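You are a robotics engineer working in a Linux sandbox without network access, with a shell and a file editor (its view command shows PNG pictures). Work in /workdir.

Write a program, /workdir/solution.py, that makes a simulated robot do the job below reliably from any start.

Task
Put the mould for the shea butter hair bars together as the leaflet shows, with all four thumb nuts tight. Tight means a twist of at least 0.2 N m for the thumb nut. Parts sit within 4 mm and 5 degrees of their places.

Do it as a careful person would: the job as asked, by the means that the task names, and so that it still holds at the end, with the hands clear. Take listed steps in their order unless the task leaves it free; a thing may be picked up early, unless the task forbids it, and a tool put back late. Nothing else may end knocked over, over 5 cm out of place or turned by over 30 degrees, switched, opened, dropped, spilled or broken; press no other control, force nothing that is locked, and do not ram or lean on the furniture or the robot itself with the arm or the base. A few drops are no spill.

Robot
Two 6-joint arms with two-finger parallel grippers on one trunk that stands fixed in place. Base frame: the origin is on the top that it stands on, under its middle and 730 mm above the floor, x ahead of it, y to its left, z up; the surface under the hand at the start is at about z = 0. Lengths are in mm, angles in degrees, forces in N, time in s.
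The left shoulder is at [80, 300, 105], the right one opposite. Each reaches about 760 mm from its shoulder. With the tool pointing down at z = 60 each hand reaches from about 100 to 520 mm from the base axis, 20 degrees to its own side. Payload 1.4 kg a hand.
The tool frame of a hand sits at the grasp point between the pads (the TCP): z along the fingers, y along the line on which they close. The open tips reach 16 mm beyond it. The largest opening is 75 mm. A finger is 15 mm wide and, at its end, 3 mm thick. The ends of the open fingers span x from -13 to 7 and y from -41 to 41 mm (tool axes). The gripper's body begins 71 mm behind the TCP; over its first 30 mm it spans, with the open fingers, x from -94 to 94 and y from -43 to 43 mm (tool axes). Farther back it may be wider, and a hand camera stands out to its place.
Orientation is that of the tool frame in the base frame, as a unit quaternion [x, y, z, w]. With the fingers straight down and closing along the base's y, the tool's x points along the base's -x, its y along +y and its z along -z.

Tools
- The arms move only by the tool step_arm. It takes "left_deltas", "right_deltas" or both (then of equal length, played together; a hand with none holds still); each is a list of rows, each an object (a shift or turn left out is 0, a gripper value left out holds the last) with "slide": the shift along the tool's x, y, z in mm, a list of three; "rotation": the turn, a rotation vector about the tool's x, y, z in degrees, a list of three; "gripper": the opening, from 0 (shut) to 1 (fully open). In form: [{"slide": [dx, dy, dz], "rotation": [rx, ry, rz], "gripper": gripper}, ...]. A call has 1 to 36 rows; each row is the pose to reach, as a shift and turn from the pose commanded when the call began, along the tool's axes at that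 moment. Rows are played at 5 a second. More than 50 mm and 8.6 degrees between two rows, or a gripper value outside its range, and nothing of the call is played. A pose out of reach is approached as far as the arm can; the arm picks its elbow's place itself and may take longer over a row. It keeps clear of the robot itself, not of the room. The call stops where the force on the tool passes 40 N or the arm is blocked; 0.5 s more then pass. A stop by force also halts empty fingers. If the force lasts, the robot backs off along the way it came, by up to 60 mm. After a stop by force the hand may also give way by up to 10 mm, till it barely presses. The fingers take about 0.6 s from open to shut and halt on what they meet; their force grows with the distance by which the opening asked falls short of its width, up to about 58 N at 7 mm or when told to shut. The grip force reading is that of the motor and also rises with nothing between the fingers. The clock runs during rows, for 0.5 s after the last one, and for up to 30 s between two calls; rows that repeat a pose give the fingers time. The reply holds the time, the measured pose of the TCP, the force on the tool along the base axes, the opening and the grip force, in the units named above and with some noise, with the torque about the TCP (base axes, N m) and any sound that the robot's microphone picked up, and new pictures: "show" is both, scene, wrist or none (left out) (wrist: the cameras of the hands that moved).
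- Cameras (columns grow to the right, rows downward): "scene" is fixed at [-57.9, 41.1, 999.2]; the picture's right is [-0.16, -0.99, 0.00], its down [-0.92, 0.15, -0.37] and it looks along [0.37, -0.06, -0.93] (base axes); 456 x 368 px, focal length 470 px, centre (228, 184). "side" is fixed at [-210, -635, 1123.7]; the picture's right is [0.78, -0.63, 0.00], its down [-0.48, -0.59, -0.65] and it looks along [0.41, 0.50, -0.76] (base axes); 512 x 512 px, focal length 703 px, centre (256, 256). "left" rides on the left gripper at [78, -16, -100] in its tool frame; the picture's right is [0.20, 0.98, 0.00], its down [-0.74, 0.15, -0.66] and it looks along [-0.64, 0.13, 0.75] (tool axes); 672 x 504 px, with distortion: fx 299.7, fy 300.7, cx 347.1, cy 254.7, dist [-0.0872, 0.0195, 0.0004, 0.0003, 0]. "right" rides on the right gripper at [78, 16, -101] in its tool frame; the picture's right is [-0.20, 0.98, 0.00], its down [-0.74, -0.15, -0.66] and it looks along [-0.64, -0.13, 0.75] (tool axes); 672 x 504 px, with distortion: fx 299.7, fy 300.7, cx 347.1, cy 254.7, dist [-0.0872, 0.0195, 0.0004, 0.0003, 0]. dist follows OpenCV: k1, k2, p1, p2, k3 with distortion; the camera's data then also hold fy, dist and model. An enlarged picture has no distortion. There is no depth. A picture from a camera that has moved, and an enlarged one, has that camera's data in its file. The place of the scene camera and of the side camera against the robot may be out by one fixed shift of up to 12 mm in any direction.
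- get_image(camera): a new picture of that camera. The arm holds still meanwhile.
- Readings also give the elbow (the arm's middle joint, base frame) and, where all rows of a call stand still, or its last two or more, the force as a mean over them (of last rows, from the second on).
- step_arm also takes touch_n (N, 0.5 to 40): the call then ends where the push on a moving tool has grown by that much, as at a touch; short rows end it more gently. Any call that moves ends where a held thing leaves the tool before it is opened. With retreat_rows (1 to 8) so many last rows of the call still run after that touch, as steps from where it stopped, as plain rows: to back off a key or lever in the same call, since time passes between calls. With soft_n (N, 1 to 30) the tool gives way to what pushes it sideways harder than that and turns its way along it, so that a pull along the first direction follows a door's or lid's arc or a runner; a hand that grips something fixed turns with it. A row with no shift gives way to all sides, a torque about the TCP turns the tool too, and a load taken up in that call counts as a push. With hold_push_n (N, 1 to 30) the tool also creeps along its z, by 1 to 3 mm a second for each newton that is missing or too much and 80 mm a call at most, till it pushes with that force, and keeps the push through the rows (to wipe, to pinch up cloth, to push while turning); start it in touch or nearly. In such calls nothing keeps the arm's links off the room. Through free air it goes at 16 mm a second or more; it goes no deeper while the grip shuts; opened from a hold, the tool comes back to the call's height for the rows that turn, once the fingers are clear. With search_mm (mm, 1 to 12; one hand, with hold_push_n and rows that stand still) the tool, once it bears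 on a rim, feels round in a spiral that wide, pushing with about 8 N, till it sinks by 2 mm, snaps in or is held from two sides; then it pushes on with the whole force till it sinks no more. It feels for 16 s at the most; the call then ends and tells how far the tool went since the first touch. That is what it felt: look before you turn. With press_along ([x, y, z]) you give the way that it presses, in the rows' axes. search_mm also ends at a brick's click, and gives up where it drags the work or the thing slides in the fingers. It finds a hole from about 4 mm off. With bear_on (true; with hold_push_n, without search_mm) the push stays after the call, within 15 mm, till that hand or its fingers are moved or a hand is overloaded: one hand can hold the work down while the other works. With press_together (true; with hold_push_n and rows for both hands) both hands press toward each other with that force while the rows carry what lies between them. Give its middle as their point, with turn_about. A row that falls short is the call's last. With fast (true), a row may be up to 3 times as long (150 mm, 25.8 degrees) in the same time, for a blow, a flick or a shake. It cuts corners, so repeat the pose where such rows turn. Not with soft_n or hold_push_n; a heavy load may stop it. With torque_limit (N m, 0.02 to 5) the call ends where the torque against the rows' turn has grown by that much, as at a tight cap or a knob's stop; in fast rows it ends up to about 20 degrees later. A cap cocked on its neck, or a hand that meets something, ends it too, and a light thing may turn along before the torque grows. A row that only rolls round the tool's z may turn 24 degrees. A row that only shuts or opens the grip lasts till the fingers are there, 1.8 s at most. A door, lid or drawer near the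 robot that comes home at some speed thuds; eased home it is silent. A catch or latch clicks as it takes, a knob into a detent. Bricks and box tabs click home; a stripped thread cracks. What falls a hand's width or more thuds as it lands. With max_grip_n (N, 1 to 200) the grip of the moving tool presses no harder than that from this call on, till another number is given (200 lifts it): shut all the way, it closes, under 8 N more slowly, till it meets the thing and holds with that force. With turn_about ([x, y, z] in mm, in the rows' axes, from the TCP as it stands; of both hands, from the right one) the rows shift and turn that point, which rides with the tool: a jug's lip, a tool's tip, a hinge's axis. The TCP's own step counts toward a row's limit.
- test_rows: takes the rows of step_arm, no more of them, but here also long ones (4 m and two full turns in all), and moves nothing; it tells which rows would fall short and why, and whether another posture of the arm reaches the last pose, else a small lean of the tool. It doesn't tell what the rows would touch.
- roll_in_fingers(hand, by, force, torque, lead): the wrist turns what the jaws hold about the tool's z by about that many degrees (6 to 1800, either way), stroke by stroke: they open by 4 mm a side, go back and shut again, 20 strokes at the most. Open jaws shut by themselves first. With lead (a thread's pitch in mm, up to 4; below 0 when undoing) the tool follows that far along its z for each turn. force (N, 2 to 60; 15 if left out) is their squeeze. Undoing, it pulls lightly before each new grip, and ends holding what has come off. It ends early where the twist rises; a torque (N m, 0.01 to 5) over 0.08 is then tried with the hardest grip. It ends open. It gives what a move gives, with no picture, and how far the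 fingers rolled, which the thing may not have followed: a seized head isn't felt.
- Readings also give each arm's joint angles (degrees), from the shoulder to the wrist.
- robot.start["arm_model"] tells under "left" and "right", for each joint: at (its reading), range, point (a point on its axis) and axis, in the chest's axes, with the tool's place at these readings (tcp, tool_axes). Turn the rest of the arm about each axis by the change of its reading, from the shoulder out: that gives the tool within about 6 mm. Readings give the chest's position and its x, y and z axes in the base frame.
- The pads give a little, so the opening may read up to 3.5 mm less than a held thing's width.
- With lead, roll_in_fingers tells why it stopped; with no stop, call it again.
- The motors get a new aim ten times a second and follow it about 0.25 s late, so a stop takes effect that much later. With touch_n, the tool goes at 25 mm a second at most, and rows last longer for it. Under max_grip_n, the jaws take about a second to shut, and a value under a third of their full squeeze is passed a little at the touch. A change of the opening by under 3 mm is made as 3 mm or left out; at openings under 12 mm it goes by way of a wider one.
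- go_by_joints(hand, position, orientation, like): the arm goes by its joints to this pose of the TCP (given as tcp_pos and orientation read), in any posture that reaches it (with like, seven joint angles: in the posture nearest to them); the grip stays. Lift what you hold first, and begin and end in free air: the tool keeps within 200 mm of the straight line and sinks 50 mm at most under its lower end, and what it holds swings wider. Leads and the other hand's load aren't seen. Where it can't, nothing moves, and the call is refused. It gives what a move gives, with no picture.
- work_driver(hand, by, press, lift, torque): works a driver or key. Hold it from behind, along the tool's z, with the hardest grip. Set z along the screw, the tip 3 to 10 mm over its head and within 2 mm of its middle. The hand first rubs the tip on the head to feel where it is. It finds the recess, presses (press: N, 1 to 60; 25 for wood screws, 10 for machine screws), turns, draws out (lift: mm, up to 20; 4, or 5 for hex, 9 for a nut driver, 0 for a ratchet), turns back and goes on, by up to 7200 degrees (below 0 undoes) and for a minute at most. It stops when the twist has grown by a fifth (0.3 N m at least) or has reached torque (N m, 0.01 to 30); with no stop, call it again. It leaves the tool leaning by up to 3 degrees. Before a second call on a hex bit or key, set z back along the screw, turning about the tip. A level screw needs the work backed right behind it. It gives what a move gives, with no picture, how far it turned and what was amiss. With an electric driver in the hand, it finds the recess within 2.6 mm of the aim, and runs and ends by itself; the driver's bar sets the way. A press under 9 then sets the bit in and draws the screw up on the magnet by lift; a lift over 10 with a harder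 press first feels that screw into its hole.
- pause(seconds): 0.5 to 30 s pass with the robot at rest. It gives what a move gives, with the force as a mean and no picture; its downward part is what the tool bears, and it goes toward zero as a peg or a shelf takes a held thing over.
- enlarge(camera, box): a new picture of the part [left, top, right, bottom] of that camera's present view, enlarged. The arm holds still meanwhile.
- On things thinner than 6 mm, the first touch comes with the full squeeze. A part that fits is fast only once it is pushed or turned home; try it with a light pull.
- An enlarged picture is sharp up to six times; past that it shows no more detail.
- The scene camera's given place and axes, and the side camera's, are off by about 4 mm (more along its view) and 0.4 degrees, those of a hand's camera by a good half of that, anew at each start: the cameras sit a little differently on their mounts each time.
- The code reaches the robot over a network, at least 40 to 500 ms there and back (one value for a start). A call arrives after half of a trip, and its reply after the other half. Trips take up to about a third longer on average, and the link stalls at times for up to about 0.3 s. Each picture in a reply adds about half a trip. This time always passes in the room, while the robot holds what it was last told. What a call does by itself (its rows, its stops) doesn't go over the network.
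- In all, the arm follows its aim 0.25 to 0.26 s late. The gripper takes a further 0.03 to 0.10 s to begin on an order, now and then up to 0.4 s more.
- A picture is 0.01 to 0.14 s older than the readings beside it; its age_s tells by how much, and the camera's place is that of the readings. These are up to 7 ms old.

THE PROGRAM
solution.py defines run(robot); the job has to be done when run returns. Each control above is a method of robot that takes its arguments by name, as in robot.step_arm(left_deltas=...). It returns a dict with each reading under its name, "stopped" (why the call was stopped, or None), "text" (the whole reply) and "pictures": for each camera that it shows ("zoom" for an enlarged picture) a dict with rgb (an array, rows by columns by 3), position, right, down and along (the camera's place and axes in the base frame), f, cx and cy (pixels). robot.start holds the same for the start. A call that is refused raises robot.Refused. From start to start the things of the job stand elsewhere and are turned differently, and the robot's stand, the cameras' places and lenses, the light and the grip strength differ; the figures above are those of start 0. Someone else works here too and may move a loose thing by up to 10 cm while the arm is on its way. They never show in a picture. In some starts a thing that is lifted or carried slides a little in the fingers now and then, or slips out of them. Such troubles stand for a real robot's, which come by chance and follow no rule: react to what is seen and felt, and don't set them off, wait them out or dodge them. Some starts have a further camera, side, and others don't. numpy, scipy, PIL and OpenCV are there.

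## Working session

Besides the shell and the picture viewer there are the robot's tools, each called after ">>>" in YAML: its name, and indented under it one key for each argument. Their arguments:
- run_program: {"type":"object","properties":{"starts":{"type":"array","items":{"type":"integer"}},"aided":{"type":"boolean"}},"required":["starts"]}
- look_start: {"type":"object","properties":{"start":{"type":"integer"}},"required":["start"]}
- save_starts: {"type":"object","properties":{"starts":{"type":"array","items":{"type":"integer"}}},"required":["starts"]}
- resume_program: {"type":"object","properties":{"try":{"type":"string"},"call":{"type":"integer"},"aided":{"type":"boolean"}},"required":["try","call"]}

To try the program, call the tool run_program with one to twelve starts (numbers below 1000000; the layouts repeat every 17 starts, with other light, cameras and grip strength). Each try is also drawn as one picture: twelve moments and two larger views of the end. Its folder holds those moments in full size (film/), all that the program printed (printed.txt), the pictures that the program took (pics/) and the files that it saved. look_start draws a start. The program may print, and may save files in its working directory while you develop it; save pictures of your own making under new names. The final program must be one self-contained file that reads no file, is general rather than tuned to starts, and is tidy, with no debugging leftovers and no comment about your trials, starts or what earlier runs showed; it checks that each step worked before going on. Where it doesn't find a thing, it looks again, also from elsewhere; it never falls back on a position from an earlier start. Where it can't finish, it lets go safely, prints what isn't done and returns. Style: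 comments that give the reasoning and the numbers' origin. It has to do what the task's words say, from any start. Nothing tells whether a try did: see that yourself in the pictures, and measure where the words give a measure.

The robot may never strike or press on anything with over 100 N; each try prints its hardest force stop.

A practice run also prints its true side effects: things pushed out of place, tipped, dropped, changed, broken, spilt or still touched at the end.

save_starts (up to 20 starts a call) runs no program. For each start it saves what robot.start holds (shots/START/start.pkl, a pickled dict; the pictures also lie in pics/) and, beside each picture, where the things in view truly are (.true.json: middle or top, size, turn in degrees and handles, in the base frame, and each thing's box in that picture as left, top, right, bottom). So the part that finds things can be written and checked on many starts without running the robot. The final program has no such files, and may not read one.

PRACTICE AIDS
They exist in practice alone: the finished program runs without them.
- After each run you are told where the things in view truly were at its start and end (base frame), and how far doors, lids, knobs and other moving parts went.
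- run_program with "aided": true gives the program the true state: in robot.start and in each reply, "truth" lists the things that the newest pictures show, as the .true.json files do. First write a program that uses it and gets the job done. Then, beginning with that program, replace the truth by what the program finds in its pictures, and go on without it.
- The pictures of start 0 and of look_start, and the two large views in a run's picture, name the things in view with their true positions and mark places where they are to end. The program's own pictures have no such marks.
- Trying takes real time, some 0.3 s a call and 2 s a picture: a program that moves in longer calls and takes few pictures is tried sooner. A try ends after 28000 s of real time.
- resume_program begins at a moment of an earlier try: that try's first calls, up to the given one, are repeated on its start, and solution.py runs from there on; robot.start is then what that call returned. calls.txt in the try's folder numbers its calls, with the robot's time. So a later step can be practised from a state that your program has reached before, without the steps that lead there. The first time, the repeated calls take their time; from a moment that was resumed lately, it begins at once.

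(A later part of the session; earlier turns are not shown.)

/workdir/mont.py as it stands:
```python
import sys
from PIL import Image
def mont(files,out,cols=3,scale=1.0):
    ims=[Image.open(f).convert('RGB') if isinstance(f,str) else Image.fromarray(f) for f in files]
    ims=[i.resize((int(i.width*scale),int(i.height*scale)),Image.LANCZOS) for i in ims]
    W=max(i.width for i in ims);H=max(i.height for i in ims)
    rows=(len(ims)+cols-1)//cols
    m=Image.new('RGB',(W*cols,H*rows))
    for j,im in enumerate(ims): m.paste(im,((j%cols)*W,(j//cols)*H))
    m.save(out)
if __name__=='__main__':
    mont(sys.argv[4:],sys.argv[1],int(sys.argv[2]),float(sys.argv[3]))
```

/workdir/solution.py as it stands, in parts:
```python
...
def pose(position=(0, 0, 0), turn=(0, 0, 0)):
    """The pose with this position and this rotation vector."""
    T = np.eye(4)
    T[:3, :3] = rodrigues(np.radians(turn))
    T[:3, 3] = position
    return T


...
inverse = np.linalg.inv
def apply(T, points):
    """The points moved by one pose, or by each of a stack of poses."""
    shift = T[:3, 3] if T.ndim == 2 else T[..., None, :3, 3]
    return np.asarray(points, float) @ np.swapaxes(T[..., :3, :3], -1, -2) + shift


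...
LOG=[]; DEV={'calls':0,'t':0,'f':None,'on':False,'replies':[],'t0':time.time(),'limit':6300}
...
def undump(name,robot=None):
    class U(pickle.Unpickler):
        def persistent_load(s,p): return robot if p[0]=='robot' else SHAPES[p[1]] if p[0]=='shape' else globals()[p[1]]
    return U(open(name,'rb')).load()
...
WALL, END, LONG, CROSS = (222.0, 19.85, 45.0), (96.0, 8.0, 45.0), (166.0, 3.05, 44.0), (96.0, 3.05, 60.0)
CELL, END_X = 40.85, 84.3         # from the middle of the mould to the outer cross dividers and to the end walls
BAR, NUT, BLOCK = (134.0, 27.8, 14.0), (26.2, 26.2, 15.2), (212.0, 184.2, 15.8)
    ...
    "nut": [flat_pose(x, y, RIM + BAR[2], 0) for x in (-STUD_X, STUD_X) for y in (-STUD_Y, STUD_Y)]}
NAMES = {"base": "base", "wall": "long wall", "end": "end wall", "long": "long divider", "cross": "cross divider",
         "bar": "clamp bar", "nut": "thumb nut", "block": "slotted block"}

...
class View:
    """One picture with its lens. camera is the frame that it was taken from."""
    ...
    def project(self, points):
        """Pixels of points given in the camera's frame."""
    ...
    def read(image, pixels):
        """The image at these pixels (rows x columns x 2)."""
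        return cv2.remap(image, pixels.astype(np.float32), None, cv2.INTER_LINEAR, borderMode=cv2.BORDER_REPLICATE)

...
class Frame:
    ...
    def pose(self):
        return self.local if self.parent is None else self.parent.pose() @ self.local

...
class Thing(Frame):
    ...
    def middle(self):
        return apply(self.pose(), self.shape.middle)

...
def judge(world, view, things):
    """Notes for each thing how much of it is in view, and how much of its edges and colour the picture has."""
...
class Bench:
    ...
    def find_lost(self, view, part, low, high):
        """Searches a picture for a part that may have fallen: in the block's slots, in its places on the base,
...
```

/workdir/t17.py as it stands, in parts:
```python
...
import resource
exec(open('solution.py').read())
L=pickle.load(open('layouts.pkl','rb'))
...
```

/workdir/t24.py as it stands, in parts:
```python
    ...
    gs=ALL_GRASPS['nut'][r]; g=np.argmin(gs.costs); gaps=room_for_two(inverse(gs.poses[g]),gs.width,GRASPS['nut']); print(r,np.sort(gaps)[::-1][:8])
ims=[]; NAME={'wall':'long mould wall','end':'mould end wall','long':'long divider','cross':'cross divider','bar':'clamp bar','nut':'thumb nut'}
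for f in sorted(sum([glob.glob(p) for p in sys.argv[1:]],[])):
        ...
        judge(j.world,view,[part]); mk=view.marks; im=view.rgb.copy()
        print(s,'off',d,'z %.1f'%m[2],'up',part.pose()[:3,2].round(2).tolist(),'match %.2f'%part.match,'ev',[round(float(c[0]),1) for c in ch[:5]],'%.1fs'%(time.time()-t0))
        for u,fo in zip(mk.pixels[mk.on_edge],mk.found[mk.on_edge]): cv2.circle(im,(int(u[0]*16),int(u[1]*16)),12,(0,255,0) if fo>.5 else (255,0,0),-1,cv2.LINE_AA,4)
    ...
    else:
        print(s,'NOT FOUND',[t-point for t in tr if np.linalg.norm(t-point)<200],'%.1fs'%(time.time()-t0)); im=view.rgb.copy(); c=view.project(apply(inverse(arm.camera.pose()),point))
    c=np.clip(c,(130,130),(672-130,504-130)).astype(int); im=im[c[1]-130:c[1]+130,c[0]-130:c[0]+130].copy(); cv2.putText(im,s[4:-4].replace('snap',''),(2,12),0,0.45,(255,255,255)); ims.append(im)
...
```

```bash
cd /workdir; cat > t27.py <<'E'
import sys,glob
exec(open('solution.py').read())
from mont import mont
ims=[]; NAME={'wall':'long mould wall','end':'mould end wall','long':'long divider','cross':'cross divider','bar':'clamp bar','nut':'thumb nut'}
for f in sorted(sum([glob.glob(p) for p in sys.argv[2:]],[])):
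    j,arm,part,point,pic,truth=undump(f)
    view=View(pic,arm.camera); t0=time.time(); LOG.clear(); was=part.known
    kept=j.find_lost(view,part,point[:2]-170,point[:2]+170)
    tr=[np.array(t['centre']) for t in truth if t['name']==NAME[part.kind]] if truth else []
    s=f[6:-4]
    if part.known:
        m=part.middle(); d=min([m-t for t in tr],key=np.linalg.norm) if tr else None
        ch=sorted([(l[-1],l[-2]) for l in LOG if l[0]=='choice'],key=lambda x:-x[0])
        mk=judge(j.world,view,[part]); im=view.rgb.copy()
        print(s,part.kind,'was',int(was),'kept',int(kept),'at',m,'off',d,'up',part.pose()[:3,2].round(2).tolist(),'y',part.pose()[:3,1].round(1).tolist(),'match %.2f'%part.match,'ev',[(round(float(c[0]),1),round(float(c[1]),1)) for c in ch[:3]],'%.1fs'%(time.time()-t0))
        for u,fo in zip(mk.pixels[mk.on_edge],mk.found[mk.on_edge]): cv2.circle(im,(int(u[0]*16),int(u[1]*16)),12,(0,255,0) if fo>.5 else (255,0,0),-1,cv2.LINE_AA,4)
        c=view.project(apply(inverse(arm.camera.pose()),m))
    else:
        print(s,part.kind,'NOT FOUND',[t-point for t in tr if np.linalg.norm(t-point)<200],'%.1fs'%(time.time()-t0)); im=view.rgb.copy(); c=view.project(apply(inverse(arm.camera.pose()),point))
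    c=np.clip(c,(130,130),(672-130,504-130)).astype(int); im=im[c[1]-130:c[1]+130,c[0]-130:c[0]+130].copy(); cv2.putText(im,s,(2,12),0,0.45,(255,255,255)); ims.append(im)
mont(ims,sys.argv[1],7,1.0)
E
(OMP_NUM_THREADS=1 python3 t27.py v/m.png 'snaps/7_*' 'snaps/13_*' 'snaps/5_*' > /tmp/a.txt 2>&1 & OMP_NUM_THREADS=1 python3 t27.py v/m2.png 'snaps/4_*' 'snaps/6_*' 'snaps/1_*' > /tmp/b.txt 2>&1; wait); cat /tmp/a.txt /tmp/b.txt
```

```text
13_0032 end was 0 kept 0 at [249.1  23.8  28.5] off [ 4.1 -5.2 -1.5] up [0.9, 0.15, 0.4] y [0.4, 0.0, -0.9] match 0.96 ev [(19.0, 23.7), (15.7, 15.7), (9.8, 13.5)] 3.8s
13_0036 end was 1 kept 1 at [247.1  23.8  29.4] off [ 2.1 -5.2 -0.6] up [0.82, 0.14, 0.56] y [0.6, 0.0, -0.8] match 1.00 ev [(39.6, 38.9), (4.3, 4.9), (3.0, 3.8)] 4.4s
13_0057 bar was 0 kept 0 at [128.7 675.1   7. ] off [ 3.7 -5.9 -0. ] up [0.0, 0.0, 1.0] y [-0.8, 0.5, 0.0] match 1.00 ev [(39.2, 39.2), (24.8, 31.1), (4.6, 4.6)] 2.0s
13_0060 bar was 1 kept 1 at [128.7 675.1   7. ] off [ 3.7 -5.9  0. ] up [0.0, 0.0, 1.0] y [-0.8, 0.5, 0.0] match 1.00 ev [(50.4, 43.9), (43.9, 43.9), (35.1, 43.9)] 1.9s
13_0099 nut NOT FOUND [array([103.6, -63.1,   8. ]), array([177.6,  44.9,   8. ]), array([ -65.4, -138.1,    8. ])] 2.6s
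13_0101 nut was 0 kept 0 at [ 66.9 523.6  13.1] off [ 2.9 -4.4  5.1] up [0.93, -0.37, 0.0] y [-0.0, 0.0, 1.0] match 0.67 ev [(8.9, 8.9), (3.2, 3.0), (1.4, 0.4)] 2.9s
13_0104 nut was 0 kept 0 at [211.5 585.5  26. ] off [-21.5 -17.5  18. ] up [-0.05, 0.97, 0.24] y [-0.0, 0.2, -1.0] match 0.76 ev [(3.4, 22.2), (2.2, 16.0), (-3.1, 17.3)] 2.1s
13_0107 nut NOT FOUND [array([1.4, 8.4, 8. ]), array([ 75.4, 116.4,   8. ]), array([-167.6,  -66.6,    8. ])] 0.4s
5_0032 end was 0 kept 0 at [ 251.9 -565.5   22.5] off [  68.9 -126.5   18.5] up [0.0, -0.0, 1.0] y [-1.0, -0.2, 0.0] match 0.77 ev [(11.1, 11.1), (7.1, 7.1), (5.7, 10.5)] 2.9s
5_0036 end was 1 kept 0 at [ 345.4 -574.2   31.7] off [ 162.4 -135.2   27.7] up [0.17, -0.14, 0.98] y [-0.8, 0.5, 0.2] match 0.67 ev [(6.4, 8.0), (3.7, 3.7), (3.5, 4.4)] 2.7s
5_0039 end was 0 kept 0 at [ 175. -439.    4.] off [-8. -0. -0.] up [0.92, 0.38, -0.0] y [-0.0, 0.0, 1.0] match 1.00 ev [(26.6, 26.6), (21.3, 26.6), (19.8, 19.8)] 2.5s
5_0043 end was 1 kept 1 at [ 176.2 -438.3    4. ] off [-6.8  0.7  0. ] up [0.93, 0.38, 0.0] y [-0.0, 0.0, 1.0] match 1.00 ev [(30.4, 26.5), (26.5, 26.5), (22.1, 22.1)] 3.4s
5_0099 bar was 0 kept 0 at [151.2  45.2   7. ] off [-13.8   1.2  -0. ] up [-0.0, -0.0, 1.0] y [-1.0, 0.1, -0.0] match 1.00 ev [(38.8, 38.8), (29.3, 38.8), (9.1, 16.8)] 2.3s
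5_0102 bar was 1 kept 1 at [151.3  45.4   6.9] off [-13.7   1.4  -0.1] up [-0.0, 0.0, 1.0] y [-1.0, 0.1, -0.0] match 0.83 ev [(34.2, 29.7), (29.7, 29.7), (23.8, 29.7)] 2.6s
5_0143 nut was 0 kept 0 at [253.5 273.7   7.6] off [-14.5   3.7  -3.4] up [-0.0, 0.0, 1.0] y [0.0, 1.0, -0.0] match 0.79 ev [(16.4, 16.4), (14.0, 17.5), (13.8, 17.3)] 3.0s
5_0147 nut was 0 kept 0 at [249.5 268.3  13.1] off [-18.5  -1.7   2.1] up [1.0, -0.05, -0.0] y [0.0, -0.0, 1.0] match 0.65 ev [(14.6, 12.6), (13.8, 13.8), (13.6, 13.6)] 4.1s
5_0151 nut was 1 kept 0 at [249.3 276.8  13.1] off [-18.7   6.8   2.1] up [-0.95, -0.32, 0.0] y [-0.0, -0.0, -1.0] match 0.70 ev [(14.7, 14.7), (8.6, 10.7), (8.5, 10.6)] 3.2s
5_0154 nut was 1 kept 0 at [254.7 277.3  14.6] off [-13.3   7.3   3.6] up [-0.02, -0.71, 0.71] y [0.0, 0.7, 0.7] match 0.69 ev [(13.8, 13.8), (13.3, 11.6), (13.1, 16.4)] 2.2s
5_0157 nut was 0 kept 0 at [245.7 290.7  15.5] off [-22.3  20.7   4.5] up [-0.14, -0.76, 0.64] y [-0.1, 0.7, 0.8] match 0.79 ev [(16.8, 21.1), (15.6, 19.6), (12.3, 12.3)] 2.8s
5_0161 nut was 1 kept 0 at [254.3 252.   25.4] off [-13.7 -18.   14.4] up [0.64, 0.77, 0.05] y [-0.0, -0.0, 1.0] match 0.75 ev [(16.6, 20.8), (15.4, 19.3), (15.1, 18.8)] 2.9s
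5_0178 nut NOT FOUND [array([-105.5, -167. ,   11. ]), array([26.5,  8. ,  8. ])] 0.5s
5_0181 nut NOT FOUND [array([20.7, -7.9,  8. ])] 0.9s
5_0184 nut was 0 kept 0 at [369.7 429.4  26.1] off [-30.3 -15.6  18.1] up [0.39, 0.92, -0.01] y [0.0, 0.0, 1.0] match 0.60 ev [(1.8, 9.6), (0.0, 11.1), (-1.1, 1.7)] 1.1s
5_0187 nut NOT FOUND [array([22.2, -0.3,  8. ])] 0.5s
5_0189 nut was 0 kept 0 at [495.8 290.   20.7] off [-33.2  25.   12.7] up [-0.01, -0.7, 0.71] y [-0.0, 0.7, 0.7] match 0.77 ev [(0.4, 19.7), (0.0, 28.4), (-0.2, 12.5)] 1.6s
5_0192 nut was 1 kept 0 at [377.2 436.1   8.2] off [-22.8  -8.9   0.2] up [0.01, 0.35, 0.94] y [-0.0, 0.9, -0.4] match 0.86 ev [(2.0, 14.7), (2.0, 7.3), (1.4, 6.5)] 2.9s
7_0030 long was 0 kept 0 at [ 470.  -309.3    1.5] off [ 8.  -8.3 -0.5] up [1.0, 0.05, 0.0] y [-0.0, 0.0, 1.0] match 1.00 ev [(59.6, 59.6), (44.1, 55.1), (26.9, 26.9)] 3.8s
7_0033 long was 1 kept 1 at [ 470.  -308.2    1.5] off [ 8.  -7.2 -0.5] up [1.0, 0.06, -0.0] y [0.0, 0.0, 1.0] match 0.88 ev [(43.5, 43.5), (40.9, 35.6), (25.4, 25.4)] 4.3s
7_0091 wall was 0 kept 0 at [430.6 346.5  10. ] off [  3.6 -10.5  -0. ] up [-0.15, -0.99, 0.0] y [0.0, -0.0, -1.0] match 0.70 ev [(35.5, 35.5), (30.3, 30.3), (24.5, 30.6)] 3.0s
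7_0094 wall was 1 kept 0 at [430.8 346.7   9.9] off [  3.8 -10.3  -0.1] up [0.15, 0.99, -0.0] y [0.0, 0.0, 1.0] match 0.99 ev [(66.3, 66.3), (53.0, 66.2), (35.1, 30.5)] 3.5s
7_0097 wall was 1 kept 1 at [430.7 346.8   9.8] off [  3.7 -10.2  -0.2] up [0.15, 0.99, -0.0] y [-0.0, 0.0, 1.0] match 0.98 ev [(42.9, 37.3), (38.5, 38.5), (30.9, 38.6)] 4.2s
7_0100 wall was 1 kept 0 at [430.  348.4   9.9] off [ 3.  -8.6 -0.1] up [0.15, 0.99, -0.0] y [0.0, 0.0, 1.0] match 0.98 ev [(42.7, 42.7), (33.3, 41.6), (14.5, 14.5)] 4.8s
7_0161 cross was 0 kept 0 at [ 126.5 -415.5   13.7] off [12.5 20.5 11.7] up [-0.9, -0.44, 0.06] y [-0.2, 0.2, -1.0] match 0.72 ev [(6.3, 10.0), (1.3, 5.3), (0.0, 4.5)] 2.6s
7_0165 cross was 1 kept 0 at [ 119.5 -446.3    1.5] off [  5.5 -10.3  -0.5] up [-0.67, 0.74, 0.0] y [-0.0, 0.0, -1.0] match 0.84 ev [(20.2, 20.2), (18.7, 23.4), (7.9, 9.9)] 3.7s
1_0029 end was 0 kept 0 at [297.3 -94.3  41. ] off [-4.7  7.7  5. ] up [0.76, -0.08, 0.64] y [0.6, -0.2, -0.8] match 0.76 ev [(14.5, 18.6), (11.2, 16.3), (8.2, 8.2)] 3.5s
1_0034 end was 1 kept 0 at [299.2 -95.5  36.6] off [-2.8  6.5  0.6] up [-0.57, 0.12, 0.81] y [-0.8, 0.1, -0.6] match 0.99 ev [(12.1, 16.1), (7.7, 10.1), (6.7, 8.4)] 3.7s
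1_0037 end was 1 kept 1 at [300.8 -95.3  35.6] off [-1.2  6.7 -0.4] up [-0.6, 0.1, 0.8] y [-0.8, 0.1, -0.6] match 0.95 ev [(28.9, 27.5), (20.3, 27.8), (16.6, 23.4)] 3.5s
1_0059 bar NOT FOUND [array([126.4, 147. ,  14. ]), array([114.4, -81. ,   7. ])] 1.8s
1_0064 bar NOT FOUND [array([126.4, 147. ,  14. ]), array([114.4, -81. ,   7. ])] 0.8s
1_0067 bar was 0 kept 0 at [247.1 615.   14.8] off [-6.9  7.   0.8] up [-0.55, -0.44, 0.71] y [0.6, 0.4, 0.7] match 0.98 ev [(28.2, 28.2), (22.6, 28.2), (16.2, 20.2)] 2.1s
1_0070 bar was 1 kept 1 at [246.9 615.   13.8] off [-7.1  7.  -0.2] up [-0.45, -0.36, 0.82] y [0.6, 0.5, 0.6] match 0.91 ev [(42.2, 37.8), (29.2, 37.6), (29.1, 37.8)] 2.1s
1_0091 nut was 0 kept 0 at [294.5 385.    7.6] off [-5.5  7.  -0.4] up [-0.0, 0.0, 1.0] y [-0.0, 1.0, -0.0] match 0.97 ev [(31.3, 31.3), (29.3, 29.3), (24.3, 30.3)] 3.2s
1_0095 nut was 1 kept 1 at [294.3 384.9   7.4] off [-5.7  6.9 -0.6] up [0.0, -0.0, 1.0] y [0.0, 1.0, 0.0] match 1.00 ev [(32.6, 28.4), (28.4, 28.4), (23.8, 29.8)] 1.8s
4_0031 wall was 0 kept 0 at [372.  470.6  22.5] off [-3.   2.6 -0.5] up [-0.0, 0.0, 1.0] y [-1.0, 0.1, -0.0] match 1.00 ev [(59.2, 59.2), (46.6, 58.2), (46.6, 58.2)] 3.6s
4_0034 wall was 1 kept 1 at [371.7 470.5  22.5] off [-3.3  2.5 -0.5] up [-0.0, 0.0, 1.0] y [-1.0, 0.1, -0.0] match 0.97 ev [(69.7, 60.6), (61.6, 61.6), (60.6, 60.6)] 4.1s
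4_0085 cross was 0 kept 0 at [ 238.7 -130.3   41. ] off [-4.3  0.7  1. ] up [-0.16, 0.06, 0.98] y [-0.9, -0.4, -0.1] match 0.98 ev [(25.6, 32.0), (25.6, 32.0), (15.8, 15.8)] 3.3s
4_0088 cross was 1 kept 1 at [ 239.3 -130.1   40.1] off [-3.7  0.9  0.1] up [-0.16, 0.06, 0.98] y [-0.9, -0.4, -0.1] match 0.97 ev [(32.2, 28.0), (22.8, 22.8), (21.6, 27.0)] 3.3s
4_0133 nut was 0 kept 0 at [231.9 400.   13.1] off [164.9 -24.    5.1] up [0.7, -0.72, 0.0] y [-0.0, 0.0, 1.0] match 0.53 ev [(2.8, 2.4), (0.9, 4.4), (-0.5, -0.5)] 2.8s
4_0138 nut was 1 kept 0 at [ 74.9 393.7  13.1] off [  7.9 -30.3   5.1] up [0.98, 0.21, -0.0] y [0.0, 0.0, 1.0] match 0.65 ev [(8.3, 10.2), (3.6, 14.8), (3.2, 13.6)] 2.8s
4_0141 nut NOT FOUND [array([-2.7,  6.7,  8. ]), array([-43.7, 146.7,   8. ])] 3.1s
4_0143 nut NOT FOUND [array([-2.7,  6.7,  8. ]), array([-43.7, 146.7,   8. ])] 3.3s
4_0145 nut NOT FOUND [array([-2.7,  6.7,  8. ]), array([-43.7, 146.7,   8. ])] 3.2s
4_0148 nut NOT FOUND [array([-131. ,   97.3,    8. ]), array([ -67. , -142.7,    8. ])] 2.2s
4_0169 nut NOT FOUND [] 1.4s
4_0171 nut was 0 kept 0 at [175.9 -98.9  29. ] off [  44.9 -282.9   21. ] up [0.11, -0.61, 0.79] y [0.1, 0.8, 0.6] match 0.87 ev [(16.9, 21.1), (7.4, 8.8)] 1.8s
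4_0174 nut was 0 kept 0 at [488.9  22.7  24. ] off [ 357.9 -161.3   16. ] up [-0.03, 0.57, -0.82] y [-0.0, -0.8, -0.6] match 0.83 ev [(16.4, 22.2), (14.5, 18.7), (14.2, 17.8)] 2.1s
4_0200 nut NOT FOUND [array([ 4.8, -6.1,  8. ])] 2.1s
4_0203 nut was 1 kept 0 at [120.  165.2  25. ] off [-11.  -18.8  17. ] up [0.04, -0.63, 0.78] y [0.0, 0.8, 0.6] match 0.74 ev [(3.9, 14.4), (2.1, 13.0), (1.6, 13.9)] 3.0s
4_0206 nut NOT FOUND [array([2.9, 0.5, 8. ])] 2.3s
4_0209 nut NOT FOUND [array([-0.1,  5.2,  8. ])] 2.6s
6_0034 nut was 0 kept 0 at [138.4 208.2  20.6] off [14.4  8.2 12.6] up [-0.11, -0.74, 0.66] y [-0.1, 0.7, 0.7] match 0.56 ev [(2.3, 4.3), (0.0, 10.9), (-2.6, -1.7)] 2.1s
6_0039 nut was 1 kept 0 at [115.3 176.9  26.6] off [ -8.7 -23.1  18.6] up [0.12, 0.99, -0.04] y [-0.0, -0.0, -1.0] match 0.63 ev [(2.8, 12.6), (2.2, 9.6), (1.9, 13.0)] 3.0s
6_0087 end was 0 kept 0 at [ 173.8 -145.2    4. ] off [-4.2 -0.2 -0. ] up [-0.09, 1.0, -0.0] y [0.0, 0.0, 1.0] match 0.99 ev [(21.5, 21.5), (18.3, 18.3), (10.5, 14.6)] 3.5s
6_0091 end was 1 kept 1 at [ 173.9 -145.3    4. ] off [-4.1 -0.3  0. ] up [-0.09, 1.0, -0.0] y [0.0, 0.0, 1.0] match 1.00 ev [(36.7, 31.9), (31.3, 31.3), (25.8, 25.8)] 5.3s
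6_0151 long was 0 kept 0 at [ 395.1 -180.1    1.5] off [-1.9 -0.1 -0.5] up [0.15, 0.99, 0.0] y [0.0, -0.0, 1.0] match 1.00 ev [(55.7, 55.7), (44.5, 55.7), (32.1, 32.1)] 5.3s
6_0154 long was 1 kept 1 at [ 395.  -179.8    1.5] off [-2.   0.2 -0.5] up [0.15, 0.99, -0.0] y [0.0, 0.0, 1.0] match 0.97 ev [(69.2, 60.2), (62.2, 62.2), (33.4, 45.8)] 6.1s
```

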